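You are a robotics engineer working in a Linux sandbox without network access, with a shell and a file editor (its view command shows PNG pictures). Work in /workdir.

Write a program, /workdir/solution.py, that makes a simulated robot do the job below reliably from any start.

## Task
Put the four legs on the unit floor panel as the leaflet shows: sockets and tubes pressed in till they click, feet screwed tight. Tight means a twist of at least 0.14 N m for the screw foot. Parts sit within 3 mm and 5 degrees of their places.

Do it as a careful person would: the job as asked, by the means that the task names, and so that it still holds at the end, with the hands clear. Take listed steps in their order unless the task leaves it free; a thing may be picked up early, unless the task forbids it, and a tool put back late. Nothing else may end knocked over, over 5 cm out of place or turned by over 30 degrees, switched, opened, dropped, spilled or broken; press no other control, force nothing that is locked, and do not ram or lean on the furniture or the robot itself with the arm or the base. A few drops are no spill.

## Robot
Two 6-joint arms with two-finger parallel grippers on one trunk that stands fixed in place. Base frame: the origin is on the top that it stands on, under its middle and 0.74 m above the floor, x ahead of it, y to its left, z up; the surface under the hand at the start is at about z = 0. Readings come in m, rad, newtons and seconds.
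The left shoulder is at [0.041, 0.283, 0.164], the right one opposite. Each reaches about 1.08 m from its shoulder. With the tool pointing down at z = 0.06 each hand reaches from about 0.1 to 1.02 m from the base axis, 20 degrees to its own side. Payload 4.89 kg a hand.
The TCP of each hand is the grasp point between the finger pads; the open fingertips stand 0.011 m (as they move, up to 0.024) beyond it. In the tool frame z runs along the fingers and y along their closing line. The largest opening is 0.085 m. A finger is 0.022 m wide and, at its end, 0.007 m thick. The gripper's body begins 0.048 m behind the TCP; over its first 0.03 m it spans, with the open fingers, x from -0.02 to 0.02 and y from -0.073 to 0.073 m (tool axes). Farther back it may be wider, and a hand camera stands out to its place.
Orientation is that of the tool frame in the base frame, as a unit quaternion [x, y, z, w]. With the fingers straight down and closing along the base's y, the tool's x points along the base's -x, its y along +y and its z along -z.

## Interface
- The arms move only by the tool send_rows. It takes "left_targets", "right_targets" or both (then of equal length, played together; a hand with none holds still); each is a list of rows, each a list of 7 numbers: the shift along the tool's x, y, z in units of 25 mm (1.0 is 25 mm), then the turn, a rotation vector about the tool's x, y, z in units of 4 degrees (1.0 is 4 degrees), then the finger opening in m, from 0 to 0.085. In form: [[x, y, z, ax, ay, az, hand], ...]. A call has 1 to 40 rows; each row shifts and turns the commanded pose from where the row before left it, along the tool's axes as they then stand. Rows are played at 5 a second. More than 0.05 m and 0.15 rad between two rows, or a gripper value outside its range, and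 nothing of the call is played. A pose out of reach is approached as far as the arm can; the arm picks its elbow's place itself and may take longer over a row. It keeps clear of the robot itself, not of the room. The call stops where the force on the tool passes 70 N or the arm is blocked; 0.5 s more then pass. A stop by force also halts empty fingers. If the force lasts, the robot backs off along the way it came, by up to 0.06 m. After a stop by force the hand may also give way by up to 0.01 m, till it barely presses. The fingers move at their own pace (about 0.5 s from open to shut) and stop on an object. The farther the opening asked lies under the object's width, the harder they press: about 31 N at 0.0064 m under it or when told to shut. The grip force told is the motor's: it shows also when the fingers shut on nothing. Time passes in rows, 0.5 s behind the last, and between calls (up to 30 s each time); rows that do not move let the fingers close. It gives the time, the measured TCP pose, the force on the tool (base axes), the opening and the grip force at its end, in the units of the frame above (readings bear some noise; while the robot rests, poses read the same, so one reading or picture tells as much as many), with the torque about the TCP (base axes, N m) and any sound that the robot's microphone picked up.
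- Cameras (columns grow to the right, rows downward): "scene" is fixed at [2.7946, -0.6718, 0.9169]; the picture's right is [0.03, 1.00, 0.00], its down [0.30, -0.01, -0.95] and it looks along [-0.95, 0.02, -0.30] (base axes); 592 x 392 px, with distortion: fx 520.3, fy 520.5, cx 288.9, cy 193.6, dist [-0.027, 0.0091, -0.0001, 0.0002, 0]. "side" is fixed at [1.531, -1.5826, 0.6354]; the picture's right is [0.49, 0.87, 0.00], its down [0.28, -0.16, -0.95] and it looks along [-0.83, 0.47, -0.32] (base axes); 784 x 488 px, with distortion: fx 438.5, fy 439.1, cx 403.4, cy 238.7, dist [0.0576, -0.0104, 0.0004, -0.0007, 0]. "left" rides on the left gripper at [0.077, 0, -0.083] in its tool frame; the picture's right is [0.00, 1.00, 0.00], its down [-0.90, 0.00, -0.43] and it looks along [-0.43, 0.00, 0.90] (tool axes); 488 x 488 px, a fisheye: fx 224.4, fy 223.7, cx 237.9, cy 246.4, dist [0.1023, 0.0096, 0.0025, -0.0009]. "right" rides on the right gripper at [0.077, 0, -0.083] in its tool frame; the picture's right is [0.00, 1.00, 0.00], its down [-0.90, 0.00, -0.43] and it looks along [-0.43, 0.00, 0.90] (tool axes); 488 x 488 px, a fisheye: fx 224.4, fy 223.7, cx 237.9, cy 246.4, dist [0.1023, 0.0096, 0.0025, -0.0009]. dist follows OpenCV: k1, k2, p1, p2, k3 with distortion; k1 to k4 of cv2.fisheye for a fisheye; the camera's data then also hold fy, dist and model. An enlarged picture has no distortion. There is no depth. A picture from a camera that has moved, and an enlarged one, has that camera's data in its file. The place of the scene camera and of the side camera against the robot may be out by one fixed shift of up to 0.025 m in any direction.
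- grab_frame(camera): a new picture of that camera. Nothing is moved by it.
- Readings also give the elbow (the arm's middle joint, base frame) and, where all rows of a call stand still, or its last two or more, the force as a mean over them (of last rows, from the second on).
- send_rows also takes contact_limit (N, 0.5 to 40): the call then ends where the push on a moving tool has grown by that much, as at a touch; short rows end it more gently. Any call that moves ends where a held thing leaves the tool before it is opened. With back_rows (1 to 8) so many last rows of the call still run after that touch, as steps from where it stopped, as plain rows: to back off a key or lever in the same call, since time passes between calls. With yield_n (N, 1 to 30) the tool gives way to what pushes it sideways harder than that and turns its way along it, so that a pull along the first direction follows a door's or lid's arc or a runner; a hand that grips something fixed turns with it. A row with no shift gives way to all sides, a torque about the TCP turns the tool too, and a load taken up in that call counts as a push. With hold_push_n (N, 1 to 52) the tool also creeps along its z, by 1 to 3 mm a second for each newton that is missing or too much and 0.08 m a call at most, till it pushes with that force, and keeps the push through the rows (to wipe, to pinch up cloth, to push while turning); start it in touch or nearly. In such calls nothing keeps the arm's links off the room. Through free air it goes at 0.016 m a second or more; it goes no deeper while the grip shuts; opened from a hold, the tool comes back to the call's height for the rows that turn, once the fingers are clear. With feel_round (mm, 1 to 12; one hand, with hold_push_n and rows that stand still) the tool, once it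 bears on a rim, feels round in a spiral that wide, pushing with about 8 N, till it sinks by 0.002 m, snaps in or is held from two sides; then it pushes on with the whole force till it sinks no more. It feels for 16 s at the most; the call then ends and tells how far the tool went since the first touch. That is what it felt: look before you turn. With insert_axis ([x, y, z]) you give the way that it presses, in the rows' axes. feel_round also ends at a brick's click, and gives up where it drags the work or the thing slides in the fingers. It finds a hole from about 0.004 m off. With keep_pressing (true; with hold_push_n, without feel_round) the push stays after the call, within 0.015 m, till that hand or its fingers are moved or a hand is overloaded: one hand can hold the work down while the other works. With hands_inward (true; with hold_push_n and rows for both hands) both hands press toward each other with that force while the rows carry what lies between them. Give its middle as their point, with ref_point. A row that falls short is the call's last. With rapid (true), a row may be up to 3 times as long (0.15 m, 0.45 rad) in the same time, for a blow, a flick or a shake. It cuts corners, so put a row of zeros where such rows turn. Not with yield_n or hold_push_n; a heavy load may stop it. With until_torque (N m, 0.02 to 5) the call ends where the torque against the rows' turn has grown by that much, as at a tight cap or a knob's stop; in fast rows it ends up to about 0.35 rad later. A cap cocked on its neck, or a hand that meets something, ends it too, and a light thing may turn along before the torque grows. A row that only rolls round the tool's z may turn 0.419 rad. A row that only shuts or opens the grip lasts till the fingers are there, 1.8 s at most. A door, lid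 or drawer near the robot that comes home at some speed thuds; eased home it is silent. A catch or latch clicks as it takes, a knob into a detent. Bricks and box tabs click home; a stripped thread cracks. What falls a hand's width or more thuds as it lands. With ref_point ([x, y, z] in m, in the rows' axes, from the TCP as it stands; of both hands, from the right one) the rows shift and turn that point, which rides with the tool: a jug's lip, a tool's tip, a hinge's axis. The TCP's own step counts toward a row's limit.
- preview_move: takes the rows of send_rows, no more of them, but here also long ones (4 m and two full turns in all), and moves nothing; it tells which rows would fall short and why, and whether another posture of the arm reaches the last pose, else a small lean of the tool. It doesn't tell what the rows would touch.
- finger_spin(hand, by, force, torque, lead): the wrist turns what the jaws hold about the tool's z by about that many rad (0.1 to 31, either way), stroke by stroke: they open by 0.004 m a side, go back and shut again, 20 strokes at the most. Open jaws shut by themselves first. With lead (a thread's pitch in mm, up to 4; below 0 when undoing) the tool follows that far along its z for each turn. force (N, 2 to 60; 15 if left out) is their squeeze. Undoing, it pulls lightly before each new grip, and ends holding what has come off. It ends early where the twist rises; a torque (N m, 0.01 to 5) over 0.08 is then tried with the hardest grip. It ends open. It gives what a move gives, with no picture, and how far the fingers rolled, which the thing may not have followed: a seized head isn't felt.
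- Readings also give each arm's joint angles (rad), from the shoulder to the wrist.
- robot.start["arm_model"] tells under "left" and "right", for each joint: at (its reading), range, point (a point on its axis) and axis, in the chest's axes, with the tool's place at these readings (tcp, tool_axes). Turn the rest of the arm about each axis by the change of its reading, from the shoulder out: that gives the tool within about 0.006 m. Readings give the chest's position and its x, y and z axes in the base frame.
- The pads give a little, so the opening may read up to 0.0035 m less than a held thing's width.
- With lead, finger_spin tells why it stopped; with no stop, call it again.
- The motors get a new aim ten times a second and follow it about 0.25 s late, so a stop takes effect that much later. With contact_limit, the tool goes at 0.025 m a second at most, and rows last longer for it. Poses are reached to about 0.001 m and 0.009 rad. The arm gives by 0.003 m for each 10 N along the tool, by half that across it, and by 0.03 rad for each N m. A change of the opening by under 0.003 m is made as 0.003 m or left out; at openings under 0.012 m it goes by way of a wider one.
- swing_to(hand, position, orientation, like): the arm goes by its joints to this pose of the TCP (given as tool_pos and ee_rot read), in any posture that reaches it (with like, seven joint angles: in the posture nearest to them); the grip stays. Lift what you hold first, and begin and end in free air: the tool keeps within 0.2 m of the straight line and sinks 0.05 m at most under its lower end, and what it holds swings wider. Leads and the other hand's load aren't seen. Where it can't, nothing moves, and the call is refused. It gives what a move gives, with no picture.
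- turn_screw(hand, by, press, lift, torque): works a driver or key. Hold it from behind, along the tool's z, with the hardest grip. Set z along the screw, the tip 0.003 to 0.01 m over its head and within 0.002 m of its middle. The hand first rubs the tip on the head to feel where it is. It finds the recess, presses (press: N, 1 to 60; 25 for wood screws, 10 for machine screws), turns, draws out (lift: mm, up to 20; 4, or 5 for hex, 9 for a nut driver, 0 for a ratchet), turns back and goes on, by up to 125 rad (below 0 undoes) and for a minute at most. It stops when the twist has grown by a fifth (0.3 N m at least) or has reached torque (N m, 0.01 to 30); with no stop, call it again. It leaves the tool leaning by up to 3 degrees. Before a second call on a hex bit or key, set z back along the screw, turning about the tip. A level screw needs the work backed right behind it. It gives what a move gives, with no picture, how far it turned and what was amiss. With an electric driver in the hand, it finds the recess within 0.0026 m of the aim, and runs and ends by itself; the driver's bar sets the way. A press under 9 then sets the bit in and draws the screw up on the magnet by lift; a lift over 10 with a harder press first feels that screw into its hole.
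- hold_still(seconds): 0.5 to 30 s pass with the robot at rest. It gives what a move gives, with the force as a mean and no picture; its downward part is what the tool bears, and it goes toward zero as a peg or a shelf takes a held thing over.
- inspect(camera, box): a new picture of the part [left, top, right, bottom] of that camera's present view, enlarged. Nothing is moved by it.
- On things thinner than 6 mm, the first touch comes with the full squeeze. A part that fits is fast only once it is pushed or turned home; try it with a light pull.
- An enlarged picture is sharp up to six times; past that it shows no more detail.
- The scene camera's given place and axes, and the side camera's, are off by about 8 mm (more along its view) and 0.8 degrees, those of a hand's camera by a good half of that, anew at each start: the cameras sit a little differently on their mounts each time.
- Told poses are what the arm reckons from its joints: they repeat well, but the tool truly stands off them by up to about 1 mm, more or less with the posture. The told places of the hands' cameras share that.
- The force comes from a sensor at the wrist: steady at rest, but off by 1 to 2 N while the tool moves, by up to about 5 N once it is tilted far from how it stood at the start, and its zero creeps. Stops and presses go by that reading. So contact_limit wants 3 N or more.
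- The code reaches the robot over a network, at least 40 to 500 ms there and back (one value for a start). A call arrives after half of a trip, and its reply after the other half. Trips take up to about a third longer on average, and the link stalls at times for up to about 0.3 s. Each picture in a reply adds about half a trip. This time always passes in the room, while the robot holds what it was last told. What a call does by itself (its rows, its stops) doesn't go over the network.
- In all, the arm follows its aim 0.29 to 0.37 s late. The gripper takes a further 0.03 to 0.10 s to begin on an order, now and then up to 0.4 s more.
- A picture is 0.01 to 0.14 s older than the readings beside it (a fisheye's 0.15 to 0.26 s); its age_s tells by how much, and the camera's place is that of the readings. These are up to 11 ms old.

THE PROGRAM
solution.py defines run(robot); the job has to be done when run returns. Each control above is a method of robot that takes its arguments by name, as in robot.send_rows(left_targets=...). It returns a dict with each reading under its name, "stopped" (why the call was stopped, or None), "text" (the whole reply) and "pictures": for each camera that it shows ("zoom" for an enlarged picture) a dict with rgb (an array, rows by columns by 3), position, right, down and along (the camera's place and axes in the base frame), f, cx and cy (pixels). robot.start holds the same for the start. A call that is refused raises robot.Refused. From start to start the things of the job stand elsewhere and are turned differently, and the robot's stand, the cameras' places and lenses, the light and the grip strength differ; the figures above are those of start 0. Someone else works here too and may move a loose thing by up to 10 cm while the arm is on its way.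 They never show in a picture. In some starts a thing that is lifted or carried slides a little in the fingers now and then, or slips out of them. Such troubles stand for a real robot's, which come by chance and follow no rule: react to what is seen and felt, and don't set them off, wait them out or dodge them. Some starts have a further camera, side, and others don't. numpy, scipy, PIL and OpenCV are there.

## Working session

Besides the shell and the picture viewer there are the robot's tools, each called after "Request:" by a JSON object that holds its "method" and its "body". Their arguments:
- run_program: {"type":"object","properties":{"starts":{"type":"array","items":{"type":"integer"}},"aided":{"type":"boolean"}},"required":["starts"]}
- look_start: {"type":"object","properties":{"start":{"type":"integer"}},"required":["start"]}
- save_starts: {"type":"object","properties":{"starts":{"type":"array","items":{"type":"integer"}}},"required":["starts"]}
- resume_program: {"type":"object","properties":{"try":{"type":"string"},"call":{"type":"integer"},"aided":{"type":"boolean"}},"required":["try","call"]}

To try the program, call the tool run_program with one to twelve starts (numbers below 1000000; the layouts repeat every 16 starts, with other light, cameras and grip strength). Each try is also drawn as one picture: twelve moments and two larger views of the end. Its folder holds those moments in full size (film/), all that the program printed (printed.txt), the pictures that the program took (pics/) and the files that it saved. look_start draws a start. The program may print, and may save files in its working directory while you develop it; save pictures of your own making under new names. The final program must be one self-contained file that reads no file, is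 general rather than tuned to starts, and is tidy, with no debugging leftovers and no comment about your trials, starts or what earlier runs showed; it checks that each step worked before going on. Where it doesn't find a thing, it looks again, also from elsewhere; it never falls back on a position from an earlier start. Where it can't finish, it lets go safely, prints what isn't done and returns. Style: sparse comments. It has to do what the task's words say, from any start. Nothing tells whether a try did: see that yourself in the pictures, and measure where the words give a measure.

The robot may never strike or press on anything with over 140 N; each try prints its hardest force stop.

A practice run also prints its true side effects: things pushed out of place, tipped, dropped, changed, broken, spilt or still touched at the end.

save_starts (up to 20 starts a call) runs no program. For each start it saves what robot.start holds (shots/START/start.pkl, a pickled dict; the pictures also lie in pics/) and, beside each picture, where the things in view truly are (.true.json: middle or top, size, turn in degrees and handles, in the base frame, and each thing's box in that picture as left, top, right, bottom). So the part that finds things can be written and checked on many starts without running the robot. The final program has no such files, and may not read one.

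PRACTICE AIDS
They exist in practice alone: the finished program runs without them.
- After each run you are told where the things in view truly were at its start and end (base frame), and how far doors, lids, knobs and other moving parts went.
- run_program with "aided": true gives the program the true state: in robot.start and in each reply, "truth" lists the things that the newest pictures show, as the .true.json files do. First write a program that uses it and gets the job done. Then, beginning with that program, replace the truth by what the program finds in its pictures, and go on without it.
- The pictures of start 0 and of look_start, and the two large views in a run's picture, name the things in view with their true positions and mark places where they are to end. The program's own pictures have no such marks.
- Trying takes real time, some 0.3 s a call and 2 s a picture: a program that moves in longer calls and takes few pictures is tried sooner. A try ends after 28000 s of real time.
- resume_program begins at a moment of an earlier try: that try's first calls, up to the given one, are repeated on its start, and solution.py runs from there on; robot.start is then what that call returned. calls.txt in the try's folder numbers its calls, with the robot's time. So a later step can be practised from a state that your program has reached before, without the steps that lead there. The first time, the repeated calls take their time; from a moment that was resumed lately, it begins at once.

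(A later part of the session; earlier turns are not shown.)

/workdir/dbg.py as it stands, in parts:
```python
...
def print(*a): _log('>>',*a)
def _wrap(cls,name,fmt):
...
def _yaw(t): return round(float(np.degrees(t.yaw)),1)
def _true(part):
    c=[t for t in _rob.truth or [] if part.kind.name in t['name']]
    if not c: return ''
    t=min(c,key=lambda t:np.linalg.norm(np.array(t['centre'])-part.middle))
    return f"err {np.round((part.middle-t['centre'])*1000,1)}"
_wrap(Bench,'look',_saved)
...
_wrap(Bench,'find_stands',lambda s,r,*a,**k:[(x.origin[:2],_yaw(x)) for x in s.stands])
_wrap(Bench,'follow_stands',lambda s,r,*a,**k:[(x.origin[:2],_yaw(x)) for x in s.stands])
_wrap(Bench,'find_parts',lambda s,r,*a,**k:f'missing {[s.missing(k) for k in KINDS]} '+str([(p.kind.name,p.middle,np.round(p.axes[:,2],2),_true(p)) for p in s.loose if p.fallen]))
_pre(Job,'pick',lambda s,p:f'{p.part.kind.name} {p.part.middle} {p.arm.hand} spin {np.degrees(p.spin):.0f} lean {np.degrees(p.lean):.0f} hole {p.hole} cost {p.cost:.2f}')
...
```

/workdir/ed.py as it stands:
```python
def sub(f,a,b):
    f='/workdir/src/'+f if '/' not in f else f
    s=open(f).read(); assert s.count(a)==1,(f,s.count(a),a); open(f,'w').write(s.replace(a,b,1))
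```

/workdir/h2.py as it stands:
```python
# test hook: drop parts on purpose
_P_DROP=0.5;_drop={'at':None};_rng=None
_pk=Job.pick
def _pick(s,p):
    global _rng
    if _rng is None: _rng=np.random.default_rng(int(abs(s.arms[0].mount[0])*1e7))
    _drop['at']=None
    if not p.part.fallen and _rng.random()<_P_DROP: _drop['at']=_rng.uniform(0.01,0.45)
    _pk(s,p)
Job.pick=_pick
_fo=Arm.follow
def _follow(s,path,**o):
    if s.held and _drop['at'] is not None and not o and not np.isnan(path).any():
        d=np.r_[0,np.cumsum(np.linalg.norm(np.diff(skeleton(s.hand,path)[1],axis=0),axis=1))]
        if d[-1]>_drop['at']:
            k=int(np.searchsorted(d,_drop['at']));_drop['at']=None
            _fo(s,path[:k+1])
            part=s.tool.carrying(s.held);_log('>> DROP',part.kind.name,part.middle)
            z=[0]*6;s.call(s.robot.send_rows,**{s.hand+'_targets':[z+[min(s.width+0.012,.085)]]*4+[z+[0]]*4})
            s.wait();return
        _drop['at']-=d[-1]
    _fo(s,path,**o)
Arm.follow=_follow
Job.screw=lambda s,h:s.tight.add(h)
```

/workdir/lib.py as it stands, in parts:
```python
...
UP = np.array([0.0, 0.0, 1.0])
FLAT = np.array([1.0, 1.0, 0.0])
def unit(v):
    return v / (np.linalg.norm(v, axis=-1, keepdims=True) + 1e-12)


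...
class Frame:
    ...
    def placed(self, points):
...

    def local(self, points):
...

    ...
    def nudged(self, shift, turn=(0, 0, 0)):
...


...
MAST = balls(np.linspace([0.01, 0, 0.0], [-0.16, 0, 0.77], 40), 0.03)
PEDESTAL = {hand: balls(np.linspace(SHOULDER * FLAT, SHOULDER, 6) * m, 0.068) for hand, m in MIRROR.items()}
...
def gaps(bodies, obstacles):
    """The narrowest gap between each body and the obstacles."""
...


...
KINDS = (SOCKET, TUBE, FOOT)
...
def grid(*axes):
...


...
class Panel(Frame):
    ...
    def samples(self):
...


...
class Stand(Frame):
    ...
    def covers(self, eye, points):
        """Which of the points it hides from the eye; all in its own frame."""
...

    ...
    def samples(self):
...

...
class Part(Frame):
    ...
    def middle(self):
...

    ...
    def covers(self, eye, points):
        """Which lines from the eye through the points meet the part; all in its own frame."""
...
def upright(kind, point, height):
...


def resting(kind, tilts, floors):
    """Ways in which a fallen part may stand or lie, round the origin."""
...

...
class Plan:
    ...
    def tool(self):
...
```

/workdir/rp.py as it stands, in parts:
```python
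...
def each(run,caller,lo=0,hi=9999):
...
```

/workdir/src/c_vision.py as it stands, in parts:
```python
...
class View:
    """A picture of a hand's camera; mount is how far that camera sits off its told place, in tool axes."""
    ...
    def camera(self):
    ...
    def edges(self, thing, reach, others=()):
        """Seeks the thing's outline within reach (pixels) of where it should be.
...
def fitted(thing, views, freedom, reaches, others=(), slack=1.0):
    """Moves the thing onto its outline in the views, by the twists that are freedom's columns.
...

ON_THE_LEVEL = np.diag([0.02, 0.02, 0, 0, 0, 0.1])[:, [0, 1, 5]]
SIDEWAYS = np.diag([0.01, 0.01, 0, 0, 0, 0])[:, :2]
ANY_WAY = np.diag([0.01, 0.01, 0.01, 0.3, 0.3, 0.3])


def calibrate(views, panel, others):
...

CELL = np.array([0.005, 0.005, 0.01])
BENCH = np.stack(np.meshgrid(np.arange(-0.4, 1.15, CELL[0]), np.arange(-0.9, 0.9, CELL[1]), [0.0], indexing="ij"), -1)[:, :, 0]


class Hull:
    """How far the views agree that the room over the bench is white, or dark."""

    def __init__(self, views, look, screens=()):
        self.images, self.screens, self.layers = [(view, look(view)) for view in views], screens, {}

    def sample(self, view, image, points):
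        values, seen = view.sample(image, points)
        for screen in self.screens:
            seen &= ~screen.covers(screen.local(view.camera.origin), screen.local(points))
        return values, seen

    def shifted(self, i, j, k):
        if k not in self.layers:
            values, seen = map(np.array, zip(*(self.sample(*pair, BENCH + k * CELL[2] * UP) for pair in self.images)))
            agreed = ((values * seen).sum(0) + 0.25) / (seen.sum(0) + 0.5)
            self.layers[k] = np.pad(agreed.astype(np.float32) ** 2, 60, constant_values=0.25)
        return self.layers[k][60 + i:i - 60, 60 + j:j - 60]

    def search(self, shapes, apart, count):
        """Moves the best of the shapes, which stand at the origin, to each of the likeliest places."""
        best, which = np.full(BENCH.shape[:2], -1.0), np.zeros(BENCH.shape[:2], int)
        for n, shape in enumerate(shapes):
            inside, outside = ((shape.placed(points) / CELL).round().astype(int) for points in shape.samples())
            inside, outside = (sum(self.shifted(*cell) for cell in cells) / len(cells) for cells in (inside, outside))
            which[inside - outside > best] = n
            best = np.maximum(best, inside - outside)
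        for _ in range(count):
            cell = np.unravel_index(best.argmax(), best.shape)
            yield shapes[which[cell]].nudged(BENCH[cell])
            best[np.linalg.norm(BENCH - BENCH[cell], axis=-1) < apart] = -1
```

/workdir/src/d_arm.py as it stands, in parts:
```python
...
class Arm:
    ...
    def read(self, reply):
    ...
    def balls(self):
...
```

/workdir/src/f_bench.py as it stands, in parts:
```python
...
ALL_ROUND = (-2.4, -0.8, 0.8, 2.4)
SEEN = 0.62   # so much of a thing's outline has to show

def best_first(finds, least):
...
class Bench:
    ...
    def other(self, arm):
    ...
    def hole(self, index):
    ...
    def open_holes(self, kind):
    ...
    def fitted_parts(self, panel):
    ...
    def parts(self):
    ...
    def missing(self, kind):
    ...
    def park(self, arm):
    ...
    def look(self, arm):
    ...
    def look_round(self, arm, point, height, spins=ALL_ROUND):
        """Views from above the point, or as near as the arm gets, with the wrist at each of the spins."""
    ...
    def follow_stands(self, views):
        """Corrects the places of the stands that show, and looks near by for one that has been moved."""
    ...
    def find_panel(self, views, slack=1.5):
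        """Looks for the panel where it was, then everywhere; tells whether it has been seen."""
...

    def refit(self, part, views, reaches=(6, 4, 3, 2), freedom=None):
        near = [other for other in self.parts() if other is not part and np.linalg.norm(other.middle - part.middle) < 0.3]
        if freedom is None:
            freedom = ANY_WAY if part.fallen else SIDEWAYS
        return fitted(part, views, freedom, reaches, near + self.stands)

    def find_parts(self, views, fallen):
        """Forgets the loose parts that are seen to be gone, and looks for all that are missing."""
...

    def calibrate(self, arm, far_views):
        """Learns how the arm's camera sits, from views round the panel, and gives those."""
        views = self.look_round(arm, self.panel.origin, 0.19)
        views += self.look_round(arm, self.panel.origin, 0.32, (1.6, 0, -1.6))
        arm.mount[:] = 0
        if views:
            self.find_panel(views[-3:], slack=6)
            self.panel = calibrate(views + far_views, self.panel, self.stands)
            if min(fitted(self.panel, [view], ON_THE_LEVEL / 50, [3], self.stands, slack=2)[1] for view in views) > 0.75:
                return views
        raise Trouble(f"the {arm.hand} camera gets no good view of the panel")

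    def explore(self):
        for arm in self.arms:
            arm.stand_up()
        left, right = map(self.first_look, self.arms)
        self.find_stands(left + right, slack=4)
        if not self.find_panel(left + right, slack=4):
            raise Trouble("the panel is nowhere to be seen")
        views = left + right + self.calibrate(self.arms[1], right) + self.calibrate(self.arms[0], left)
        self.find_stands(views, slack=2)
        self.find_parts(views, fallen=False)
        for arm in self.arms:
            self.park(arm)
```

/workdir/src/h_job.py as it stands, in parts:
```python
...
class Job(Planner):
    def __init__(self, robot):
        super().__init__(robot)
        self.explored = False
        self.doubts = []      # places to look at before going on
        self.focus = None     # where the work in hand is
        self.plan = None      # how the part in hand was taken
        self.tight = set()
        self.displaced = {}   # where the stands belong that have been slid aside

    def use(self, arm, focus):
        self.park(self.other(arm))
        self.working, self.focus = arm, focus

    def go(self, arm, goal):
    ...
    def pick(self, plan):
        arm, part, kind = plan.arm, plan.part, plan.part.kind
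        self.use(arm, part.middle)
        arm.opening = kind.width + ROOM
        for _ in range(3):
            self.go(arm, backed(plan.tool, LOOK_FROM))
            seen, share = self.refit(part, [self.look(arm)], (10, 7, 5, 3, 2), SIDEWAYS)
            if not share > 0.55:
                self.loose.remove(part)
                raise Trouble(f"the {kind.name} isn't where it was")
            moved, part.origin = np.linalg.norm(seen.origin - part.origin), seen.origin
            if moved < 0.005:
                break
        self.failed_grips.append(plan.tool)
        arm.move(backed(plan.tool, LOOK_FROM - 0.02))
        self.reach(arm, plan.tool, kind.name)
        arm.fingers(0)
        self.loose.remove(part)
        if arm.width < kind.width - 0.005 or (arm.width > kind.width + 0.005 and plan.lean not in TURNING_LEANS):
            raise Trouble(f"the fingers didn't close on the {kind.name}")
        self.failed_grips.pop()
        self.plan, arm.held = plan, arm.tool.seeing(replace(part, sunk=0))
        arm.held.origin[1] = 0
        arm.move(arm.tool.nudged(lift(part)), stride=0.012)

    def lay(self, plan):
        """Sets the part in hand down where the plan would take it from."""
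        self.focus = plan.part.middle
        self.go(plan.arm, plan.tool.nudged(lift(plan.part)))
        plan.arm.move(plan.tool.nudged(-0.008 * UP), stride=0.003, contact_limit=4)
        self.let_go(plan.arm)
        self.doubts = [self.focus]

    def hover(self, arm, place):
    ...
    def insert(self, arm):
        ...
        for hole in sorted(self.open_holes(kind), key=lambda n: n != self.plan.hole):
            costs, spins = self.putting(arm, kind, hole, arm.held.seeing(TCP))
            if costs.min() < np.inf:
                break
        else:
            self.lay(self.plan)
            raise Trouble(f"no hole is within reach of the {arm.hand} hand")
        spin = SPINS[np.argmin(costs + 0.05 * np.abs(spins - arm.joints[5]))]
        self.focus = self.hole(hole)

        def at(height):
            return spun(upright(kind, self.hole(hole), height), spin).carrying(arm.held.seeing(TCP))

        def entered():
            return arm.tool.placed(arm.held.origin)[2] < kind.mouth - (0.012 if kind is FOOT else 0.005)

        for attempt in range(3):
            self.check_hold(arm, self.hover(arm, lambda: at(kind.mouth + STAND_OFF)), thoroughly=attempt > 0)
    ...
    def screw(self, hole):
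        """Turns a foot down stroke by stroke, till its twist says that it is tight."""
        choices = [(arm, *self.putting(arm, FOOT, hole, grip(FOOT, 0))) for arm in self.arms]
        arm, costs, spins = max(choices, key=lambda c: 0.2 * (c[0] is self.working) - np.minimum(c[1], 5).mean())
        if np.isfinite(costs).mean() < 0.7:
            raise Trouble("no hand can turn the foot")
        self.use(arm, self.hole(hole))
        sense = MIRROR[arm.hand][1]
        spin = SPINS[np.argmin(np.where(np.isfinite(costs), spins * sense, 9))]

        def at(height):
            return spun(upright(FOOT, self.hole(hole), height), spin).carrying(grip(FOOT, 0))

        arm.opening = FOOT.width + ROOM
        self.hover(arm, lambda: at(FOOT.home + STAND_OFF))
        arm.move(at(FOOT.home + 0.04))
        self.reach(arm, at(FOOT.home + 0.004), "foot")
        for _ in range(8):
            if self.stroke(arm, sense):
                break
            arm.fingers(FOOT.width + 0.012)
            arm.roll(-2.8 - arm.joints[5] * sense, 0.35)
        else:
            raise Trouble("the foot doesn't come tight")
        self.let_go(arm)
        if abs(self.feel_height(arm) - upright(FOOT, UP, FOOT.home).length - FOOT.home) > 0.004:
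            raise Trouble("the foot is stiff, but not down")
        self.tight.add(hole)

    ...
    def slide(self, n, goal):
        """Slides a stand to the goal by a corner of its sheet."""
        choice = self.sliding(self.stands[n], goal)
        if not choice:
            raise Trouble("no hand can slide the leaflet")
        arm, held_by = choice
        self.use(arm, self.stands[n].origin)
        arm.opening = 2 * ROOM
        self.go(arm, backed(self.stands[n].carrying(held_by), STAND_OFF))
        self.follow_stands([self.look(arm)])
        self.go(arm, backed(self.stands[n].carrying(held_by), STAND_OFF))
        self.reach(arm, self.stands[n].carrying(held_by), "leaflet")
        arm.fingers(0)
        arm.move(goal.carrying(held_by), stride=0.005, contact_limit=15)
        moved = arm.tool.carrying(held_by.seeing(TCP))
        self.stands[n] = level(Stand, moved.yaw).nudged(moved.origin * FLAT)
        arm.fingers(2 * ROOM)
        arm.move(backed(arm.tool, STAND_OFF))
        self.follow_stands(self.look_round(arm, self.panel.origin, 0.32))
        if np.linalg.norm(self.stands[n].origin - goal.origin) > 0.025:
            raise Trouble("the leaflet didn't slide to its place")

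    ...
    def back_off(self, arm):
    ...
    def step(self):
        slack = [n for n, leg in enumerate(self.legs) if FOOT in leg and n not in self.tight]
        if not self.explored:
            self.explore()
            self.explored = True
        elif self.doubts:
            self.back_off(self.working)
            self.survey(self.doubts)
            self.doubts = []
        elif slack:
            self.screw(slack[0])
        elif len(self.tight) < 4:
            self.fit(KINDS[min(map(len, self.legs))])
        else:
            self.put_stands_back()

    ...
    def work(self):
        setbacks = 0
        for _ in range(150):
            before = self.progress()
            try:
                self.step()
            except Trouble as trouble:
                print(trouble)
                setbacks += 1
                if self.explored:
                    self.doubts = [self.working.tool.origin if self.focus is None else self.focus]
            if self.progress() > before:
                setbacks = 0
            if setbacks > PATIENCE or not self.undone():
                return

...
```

View /workdir/v/m1.jpg

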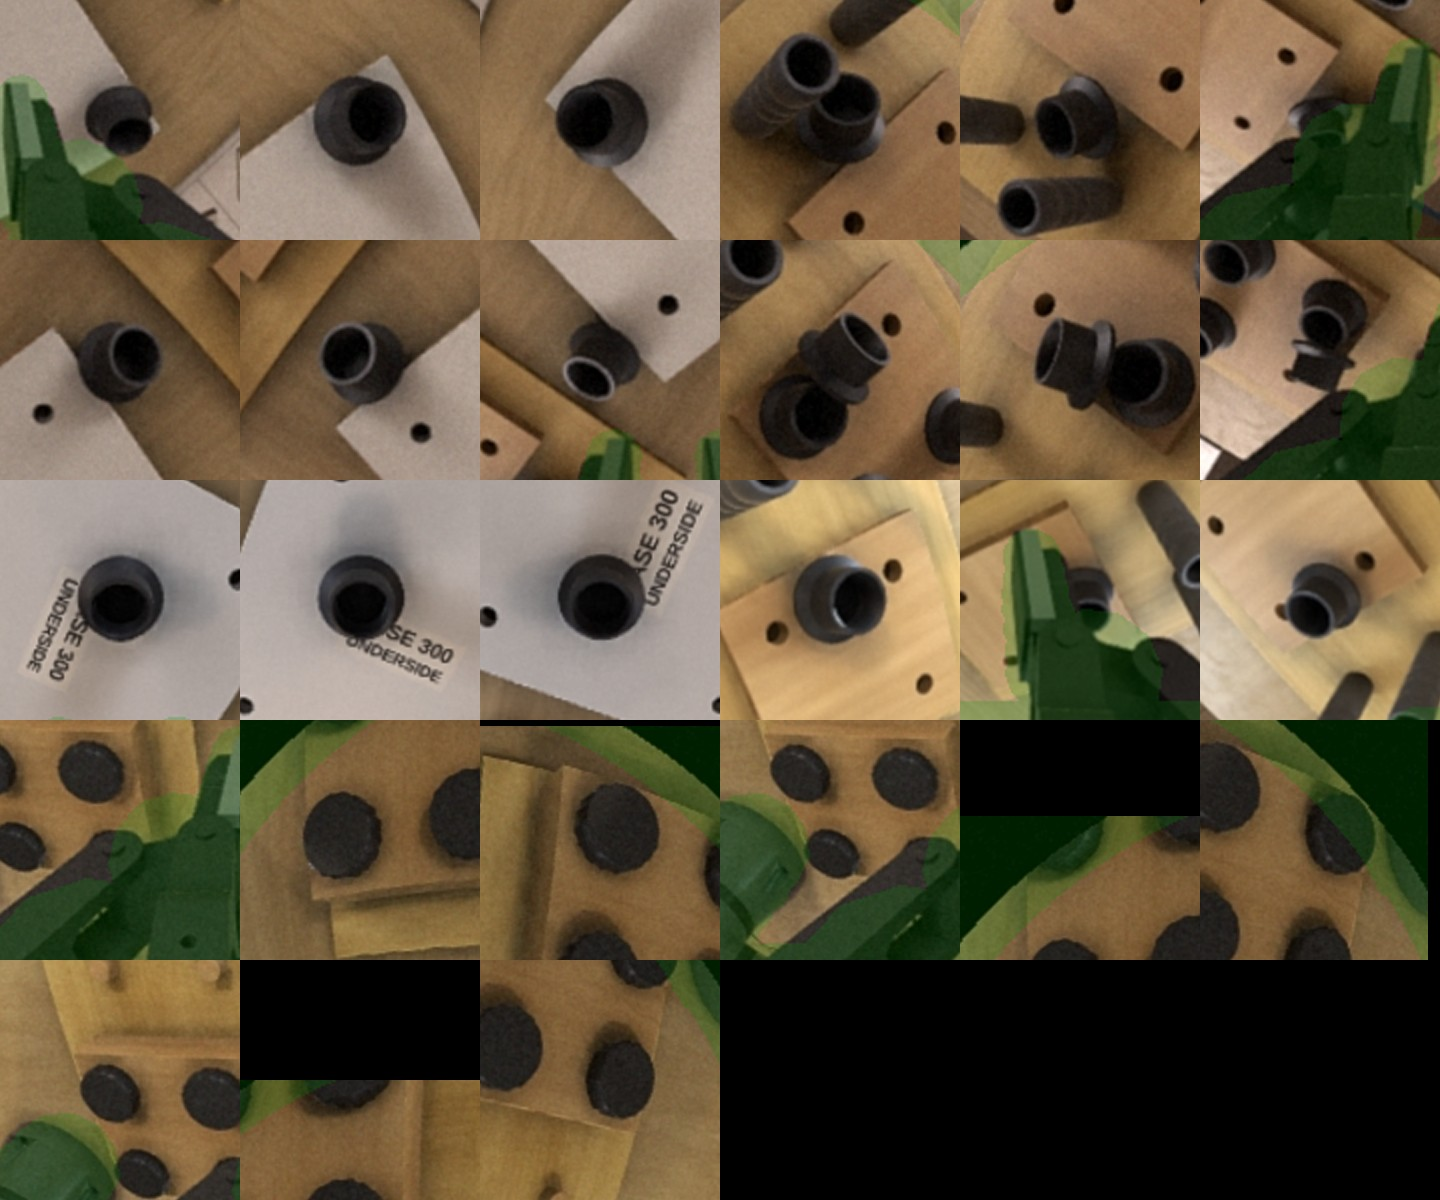

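```bash
cd /workdir; cp -r src src_v1; python3 - <<'E'
from ed import sub
s=open('src/c_vision.py').read()
a=s.index('CELL = np.array')
s=s[:a]+'''CELL = np.array([0.005, 0.005, 0.01])
BENCH = np.array([0.375, 0, 0])   # the middle of all that the arms reach


class Hull:
    """How far the views agree that the room over a square of the bench is white, or dark."""

    def __init__(self, views, look, screens=(), middle=BENCH, half=0.85):
        self.images, self.screens, self.layers = [(view, look(view)) for view in views], screens, {}
        span = CELL[0] * np.arange(-round(half / CELL[0]), round(half / CELL[0]) + 1)
        self.ground = middle * FLAT + np.stack(np.meshgrid(span, span, 0, indexing="ij"), -1)[:, :, 0]

    def sample(self, view, image, points):
        values, seen = view.sample(image, points)
        for screen in self.screens:
            seen &= ~screen.covers(screen.local(view.camera.origin), screen.local(points))
        return values, seen

    def shifted(self, i, j, k):
        if k not in self.layers:
            values, seen = map(np.array, zip(*(self.sample(*pair, self.ground + k * CELL[2] * UP) for pair in self.images)))
            agreed = ((values * seen).sum(0) + 0.25) / (seen.sum(0) + 0.5)
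            self.layers[k] = np.pad(agreed.astype(np.float32) ** 2, 60, constant_values=0.25)
        return self.layers[k][60 + i:i - 60, 60 + j:j - 60]

    def match(self, shape):
        """How well a shape that stands at the origin would fit at each point of the ground."""
        inside, outside = ((shape.placed(points) / CELL).round().astype(int) for points in shape.samples())
        inside, outside = (sum(self.shifted(*cell) for cell in cells) / len(cells) for cells in (inside, outside))
        return inside - outside

    def search(self, shapes, apart, count, alike=1):
        """Moves the shapes that fit best, so many alike, to each of the likeliest places."""
        matches, ground = np.array([self.match(shape).ravel() for shape in shapes]), self.ground.reshape(-1, 3)
        best = matches.max(0)
        for _ in range(count):
            near = np.flatnonzero((np.linalg.norm(ground - ground[best.argmax()], axis=1) < apart) & (best > -1))
            for n in np.argsort(-matches[:, near].max(1))[:alike]:
                yield shapes[n].nudged(ground[near[matches[n, near].argmax()]])
            best[near] = -1
'''
s=s.replace('''ON_THE_LEVEL = np.diag''','''def support(thing, views, others):
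    """How many points of the thing's outline show, less twice those that don't."""
    misses = np.concatenate([view.edges(thing, 2, others)[2] for view in views])
    return 3 * np.sum(np.abs(misses) < 1) - 2 * len(misses)


ON_THE_LEVEL = np.diag''')
s=s.replace('''ANY_WAY = np.diag([0.01, 0.01, 0.01, 0.3, 0.3, 0.3])
''','''ANY_WAY = np.diag([0.01, 0.01, 0.01, 0.3, 0.3, 0.3])
UNTURNED = ANY_WAY[:, :3]
''')
open('src/c_vision.py','w').write(s)

s=open('src/f_bench.py').read()
a=s.index('    def refit(self');b=s.index('    def calibrate(self')
s=s[:a]+'''    def neighbours(self, part):
        return self.stands + [other for other in self.parts() if other is not part and np.linalg.norm(other.middle - part.middle) < 0.2]

    def refit(self, part, views, reaches=(6, 4, 3, 2), freedom=SIDEWAYS):
        return fitted(part, views, freedom, reaches, self.neighbours(part))

    def is_free(self, part):
        """Whether a part could be there: on the bench before the robot, and not inside something else."""
        bulk = np.vstack([MAST, *PEDESTAL.values(), *(stand.balls() for stand in self.stands)])
        apart = all(np.linalg.norm(part.middle - other.middle) > 0.026 for other in self.parts())
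        return part.middle[0] > 0 and part.bottom > -0.007 and apart and gaps([balls(part.middle, 0.01)], bulk)[0] > 0

    def find_stored(self, views):
        hull = Hull(views, View.darkness, self.stands)
        guesses = [guess for kind in KINDS for guess in hull.search([upright(kind, np.zeros(3), kind.stored)], 0.025, 24)]
        for part in best_first([self.refit(guess, views) for guess in guesses if self.is_free(guess)], 0.66):
            if self.missing(part.kind) and self.is_free(part):
                self.loose.append(part)

    def follow_parts(self, views):
        """Corrects the places of the loose parts that show, and forgets those that are gone."""
        for part in self.loose[:]:
            seen, share = self.refit(part, views)
            if share > SEEN:
                part.origin = seen.origin
            elif share < 0.5:
                self.loose.remove(part)

    def find_astray(self, views, place, half):
        """The missing part that shows best round a place, however it lies; or None."""
        near = [part for part in self.parts() if np.linalg.norm(part.middle - place) < half + 0.2]
        hull = Hull(views, View.darkness, self.stands + near, place, half)
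        guesses = []
        for kind in filter(self.missing, KINDS):
            guesses += hull.search(resting(kind, TILTS, FLOORS), 0.04, 2, alike=8)
            guesses += hull.search([replace(upright(kind, np.zeros(3), kind.stored), fallen=True)], 0.04, 1)
            guesses += [replace(upright(kind, self.hole(n), (kind.home + kind.mouth) / 2), fallen=True)
                        for n in self.open_holes(kind) if np.linalg.norm((self.hole(n) - place) * FLAT) < half]
        finds = []
        for guess in guesses:
            part, share = self.refit(guess, views, (8, 6, 4, 3, 2), ANY_WAY)
            if abs(part.axes[2, 2]) > 0.995:
                part.axes = np.diag([1, *2 * [np.sign(part.axes[2, 2])]])
                part, share = self.refit(part, views, (3, 2), UNTURNED)
            if share > 0.7 and self.is_free(part):
                finds.append((part, support(part, views, self.neighbours(part))))
        return next(iter(best_first(finds, 20)), None)

    def look_at(self, place, height):
        arms = sorted(self.arms, key=lambda arm: np.linalg.norm(arm.tool.origin - place) - bool(arm.held))
        return next(filter(None, (self.look_round(arm, place, height) for arm in arms)), [])

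    def survey(self, focus):
        """Looks round the focus, then farther and farther from it, till the panel and every part are accounted for."""
        seen = False
        for place in [focus, *sorted(SWEEP, key=lambda place: np.linalg.norm(place - focus))]:
            views = self.look_at(place, 0.24)
            if not views:
                continue
            self.follow_stands(views)
            seen = self.find_panel(views) or seen
            self.follow_parts(views)
            while part := self.find_astray(views, place, 0.27):
                closer = self.look_at(part.middle + 0.08 * unit((self.panel.origin - part.middle) * FLAT + 1e-3), 0.2)
                part = self.find_astray(views + closer, part.middle, 0.08)
                if not part:
                    break
                self.loose.append(part)
            if seen and not any(map(self.missing, KINDS)):
                return

'''+s[b:]
s=s.replace('self.find_parts(views, fallen=False)','self.find_stored(views)')
s=s.replace('''SEEN = 0.62 ''','''SWEEP = grid([0.25, 0.55, 0.85], [-0.6, -0.3, 0, 0.3, 0.6], [0])
TILTS = (0, 28, 62, 90, 106, 180)   # degrees; how parts come to rest
FLOORS = (0, 0.02, 0.045)           # bench, panel and parts boards
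SEEN = 0.62 ''')
open('src/f_bench.py','w').write(s)
sub('h_job.py','(10, 7, 5, 3, 2), SIDEWAYS)','(10, 7, 5, 3, 2))')
sub('h_job.py','''        self.doubts = []      # places to look at before going on
''','''        self.in_doubt = False  # whether to look round before going on
''')
sub('h_job.py','''        self.doubts = [self.focus]
''','''        self.in_doubt = True
''')
sub('h_job.py','''        elif self.doubts:
            self.back_off(self.working)
            self.survey(self.doubts)
            self.doubts = []
''','''        elif self.in_doubt:
            self.back_off(self.working)
            self.survey(self.working.tool.origin * FLAT)
            self.in_doubt = False
''')
sub('h_job.py','''                if self.explored:
                    self.doubts = [self.working.tool.origin if self.focus is None else self.focus]
''','''                self.in_doubt = self.explored
''')
sub('h_job.py','''        self.focus = None     # where the work in hand is
''','')
sub('h_job.py','''    def use(self, arm, focus):
        self.park(self.other(arm))
        self.working, self.focus = arm, focus
''','''    def use(self, arm):
        self.park(self.other(arm))
        self.working = arm
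''')
sub('h_job.py','self.use(arm, part.middle)','self.use(arm)')
sub('h_job.py','self.use(arm, self.hole(hole))','self.use(arm)')
sub('h_job.py','self.use(arm, self.stands[n].origin)','self.use(arm)')
sub('h_job.py','''        self.focus = plan.part.middle
''','')
sub('h_job.py','''        self.focus = self.hole(hole)
''','')
sub('/workdir/dbg.py','''_wrap(Bench,'find_parts',lambda s,r,*a,**k:f'missing {[s.missing(k) for k in KINDS]} '+str([(p.kind.name,p.middle,np.round(p.axes[:,2],2),_true(p)) for p in s.loose if p.fallen]))''','''_wrap(Bench,'find_stored',lambda s,r,*a,**k:f'missing {[s.missing(k) for k in KINDS]}')
_wrap(Bench,'find_astray',lambda s,p,v,pl,h:any(map(s.missing,KINDS)) and f'{len(v)} {np.round(pl[:2],2)} {[s.missing(k) for k in KINDS]} '+str(p and (p.kind.name,np.round(p.middle,3),np.round(p.axes[:,2],2),int(support(p,v,s.neighbours(p))),_true(p))))''')
sub('/workdir/dbg.py','''    return f"err {np.round((part.middle-t['centre'])*1000,1)}"''','''    return f"err {np.round((part.middle-t['centre'])*1000,1)} tilt {t['tilt']}"''')
sub('/workdir/dbg.py','''_wrap(Bench,'follow_stands',lambda s,r,*a,**k:[(x.origin[:2],_yaw(x)) for x in s.stands])
''','')
E
./mk.sh dbg - h2.py; cat > tv15.py <<'E'
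from rp import *
import sys,time
from tv14 import odd
def groups(run):
    G=[];last=-9
    for J,a,v,s in each(run,['look_round'],76):
        if 'survey' not in s['stack']: continue
        if not G or len(G[-1])==4: G.append([])
        G[-1].append((J,a,v,s))
    return G
if __name__=='__main__':
  for run in sys.argv[1:]:
    done=set()
    for g in groups(run)[:22]:
        J,a,v,s=g[-1];V=[x[2] for x in g];place=a.tool.origin*FLAT
        T={tuple(t['centre']):t for x in g for t in x[3]['truth'] if any(k.name in t['name'] for k in KINDS)}
        key=(tuple(place.round(1)),len(J.fitted_parts(J.panel)),tuple(sorted(tuple(np.round(c,2)) for c in T if c[2]>-0.1 and min(abs(c[2]-z) for z in(.032,.059,.037,.027,.074))>.0015)))
        if key in done: continue
        done.add(key)
        J.loose=[p for p in J.loose if not p.fallen and abs(p.middle[0]-.55)<.4 and (not any(np.linalg.norm((p.middle-c)[:2])<.02 and abs(p.middle[2]-c[2])>.002 for c in T))]
        t=time.time();J.follow_parts(V);out=[]
        while p:=J.find_astray(V,place,0.27):
            c=min(T,key=lambda c:np.linalg.norm(p.middle-c))
            out.append(f"{p.kind.name} err {np.round((p.middle-c)*1000)} tilt {np.degrees(np.arccos(p.axes[2,2])):.0f}/{T[c]['tilt']} sup {support(p,V,J.neighbours(p))} sh {J.refit(p,V,(2,))[1]:.2f}");J.loose.append(p)
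        miss=[(c,T[c]['tilt']) for c in T if c[2]>-.1 and np.abs(c-place)[:2].max()<.27 and not any(np.linalg.norm(p.middle-c)<.009 for p in J.parts())]
        builtins.print(run[4:],s['n'],place[:2].round(2),out,'MISSED '+str(miss) if miss else '',f'{time.time()-t:.0f}s')
E
(python3 tv15.py 024_start59 024_start31 > /tmp/a.txt 2>&1 &  python3 tv15.py 024_start33 024_start26 > /tmp/b.txt 2>&1; wait); cut -c1-260 /tmp/a.txt /tmp/b.txt
```

```text
1446
start59 100 [ 0.84 -0.34] ['socket err [ 0. -1.  0.] tilt 40/38 sup 113 sh 0.80']  3s
start59 124 [ 0.65 -0.31] ['socket err [ 0. -0. -1.] tilt 0/0 sup 275 sh 0.95'] MISSED [((0.812, -0.562, 0.048), 38)] 3s
start59 137 [ 0.76 -0.23] ['socket err [-0. -1. -2.] tilt 0/0 sup 228 sh 0.94']  3s
start59 161 [ 0.84 -0.34] ['socket err [-0. -0. -1.] tilt 0/0 sup 250 sh 0.97', 'socket err [ 0.  1. -1.] tilt 7/27 sup 54 sh 0.73'] MISSED [((0.856, -0.561, 0.03), 27)] 5s
start59 174 [ 0.76 -0.23] ['socket err [-0. -1. -2.] tilt 0/0 sup 209 sh 0.92'] MISSED [((0.826, -0.401, 0.021), 27)] 5s
start59 187 [0.73 0.06] []  2s
start59 199 [ 0.7  -0.58] ['socket err [ 0.  1. -1.] tilt 0/0 sup 232 sh 0.99', 'socket err [-0. -0.  0.] tilt 25/27 sup 107 sh 0.78'] MISSED [((0.856, -0.561, 0.03), 27)] 6s
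start59 212 [ 0.51 -0.19] ['socket err [ 1. -1. -2.] tilt 0/0 sup 194 sh 0.92']  7s
start59 258 [0.67 0.54] []  2s
start59 271 [ 0.76 -0.23] ['socket err [-0.  0. -2.] tilt 32/27 sup 39 sh 0.72']  5s
start59 288 [ 0.61 -0.89] []  3s
start59 305 [ 0.82 -0.41] ['socket err [1. 1. 0.] tilt 13/27 sup 95 sh 0.77'] MISSED [((0.856, -0.561, 0.03), 27), ((0.895, -0.524, 0.059), 0)] 7s
start59 331 [0.73 0.06] []  2s
start59 387 [ 0.7  -0.58] ['socket err [-0. -0.  0.] tilt 26/27 sup 130 sh 0.84'] MISSED [((0.856, -0.561, 0.03), 27)] 4s
start59 400 [ 0.51 -0.19] []  3s
start59 412 [ 0.81 -0.3 ] [] MISSED [((0.856, -0.561, 0.03), 27), ((0.826, -0.401, 0.021), 27)] 3s
start59 434 [ 0.84 -0.34] [] MISSED [((0.768, -0.493, 0.044), 0), ((0.856, -0.561, 0.03), 27), ((0.826, -0.401, 0.021), 27)] 2s
start31 151 [0.66 0.16] ['socket err [ 0. -0. -1.] tilt 0/0 sup 313 sh 1.00']  3s
start33 99 [ 0.36 -0.07] ['socket err [ 0. -1. -1.] tilt 0/0 sup 244 sh 1.00']  3s
start33 126 [ 0.36 -0.07] ['socket err [-1.  1. -0.] tilt 0/0 sup 318 sh 1.00']  3s
start33 166 [ 0.36 -0.07] ['socket err [ 1. -0. -1.] tilt 0/0 sup 254 sh 1.00']  3s
start33 190 [ 0.36 -0.07] ['socket err [ 0. -0. -1.] tilt 0/0 sup 210 sh 0.94']  3s
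start33 213 [ 0.51 -0.13] ['socket err [-0.  0. -1.] tilt 0/0 sup 292 sh 0.97']  3s
start33 271 [ 0.63 -0.09] ['socket err [ 0.  1. -1.] tilt 0/0 sup 215 sh 0.95']  3s
start33 286 [0.23 0.13] []  2s
start33 298 [ 0.5  -0.08] ['socket err [ 1. -1. -2.] tilt 0/0 sup 155 sh 0.90']  3s
start33 316 [0.28 0.77] []  1s
start33 341 [ 0.72 -0.35] ['socket err [ 0.  0. -1.] tilt 0/0 sup 264 sh 0.96']  2s
start33 354 [0.27 0.19] []  2s
start33 366 [0.69 0.08] []  3s
start33 379 [ 0.3  -0.24] []  2s
start33 419 [ 0.72 -0.35] ['socket err [ 0.  0. -1.] tilt 0/0 sup 272 sh 0.97']  2s
start26 232 [0.43 0.41] []  3s
start26 245 [0.56 0.16] []  3s
start26 262 [0.2  0.87] []  2s
start26 286 [0.69 0.15] ['tube err [-1. -1. -2.] tilt 0/0 sup 254 sh 0.90']  6s
start26 299 [0.56 0.15] []  3s
start26 340 [0.56 0.29] []  3s
start26 353 [0.56 0.16] []  3s
start26 366 [ 0.76 -0.06] []  2s
start26 378 [0.31 0.41] []  3s
start26 391 [0.73 0.34] []  3s
start26 404 [ 0.38 -0.02] []  3s
start26 434 [0.69 0.16] []  3s
start26 451 [0.2  0.18] []  3s
start26 463 [0.56 0.16] []  3s
start26 476 [ 0.76 -0.06] []  3s
start26 494 [0.71 0.86] []  1s
start26 526 [ 0.72 -0.04] []  2s
start26 538 [0.31 0.4 ] []  3s
start26 551 [0.73 0.33] []  3s
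start26 564 [ 0.38 -0.03] []  3s
```

```bash
cd /workdir; ls; wc -l src/*.py; cat mk.sh; ls runs | tail -20
```

```text
dbg.py
ds.py
e1.py
e2.py
e3.py
e4.py
e5.py
e6.py
e7.py
e8.py
ed.py
h1.py
h2.py
kin.py
lay.pkl
lay.py
lg.sh
lib.py
mk.sh
mont.py
mounts.pkl
pics
rp.py
runs
ser.py
shots
sm.sh
solution.py
src
src_v1
start0
t1.py
t2.py
t3.py
t4.py
t5.py
t6.py
t7.py
tl.py
tp1.py
tp2.py
tp3.py
tp4.py
tp5.py
tv1.py
tv10.py
tv11.py
tv12.py
tv13.py
tv14.py
tv15.py
tv2.py
tv3.py
tv4.py
tv5.py
tv6.py
tv7.py
tv8.py
tv9.py
v
xlib.py
  178 src/a_geometry.py
  185 src/b_things.py
  186 src/c_vision.py
  137 src/d_arm.py
   59 src/e_route.py
  237 src/f_bench.py
  166 src/g_plan.py
  298 src/h_job.py
 1446 total
#!/bin/bash
# mk.sh : final | mk.sh dbg [state.pkl|-] [hook.py]
cd /workdir && cat src/*.py ser.py > lib.py && cat src/*.py > solution.py
if [ -n "$1" ]; then cat ser.py dbg.py >> solution.py
  if [ -n "$2" ] && [ "$2" != - ]; then echo "_STATE='$(base64 -w0 $2)'" >> solution.py; fi
  if [ -n "$3" ]; then cat $3 >> solution.py; fi
fi
python3 -c "import solution" && cat src/*.py | wc -l
021_start14
021_start2
021_start6
021_start8
022_start17
022_start19
022_start20
022_start21
022_start23
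022_start29
023_start109
023_start25
023_start27
023_start28
023_start35
023_start36
024_start26
024_start31
024_start33
024_start59
```

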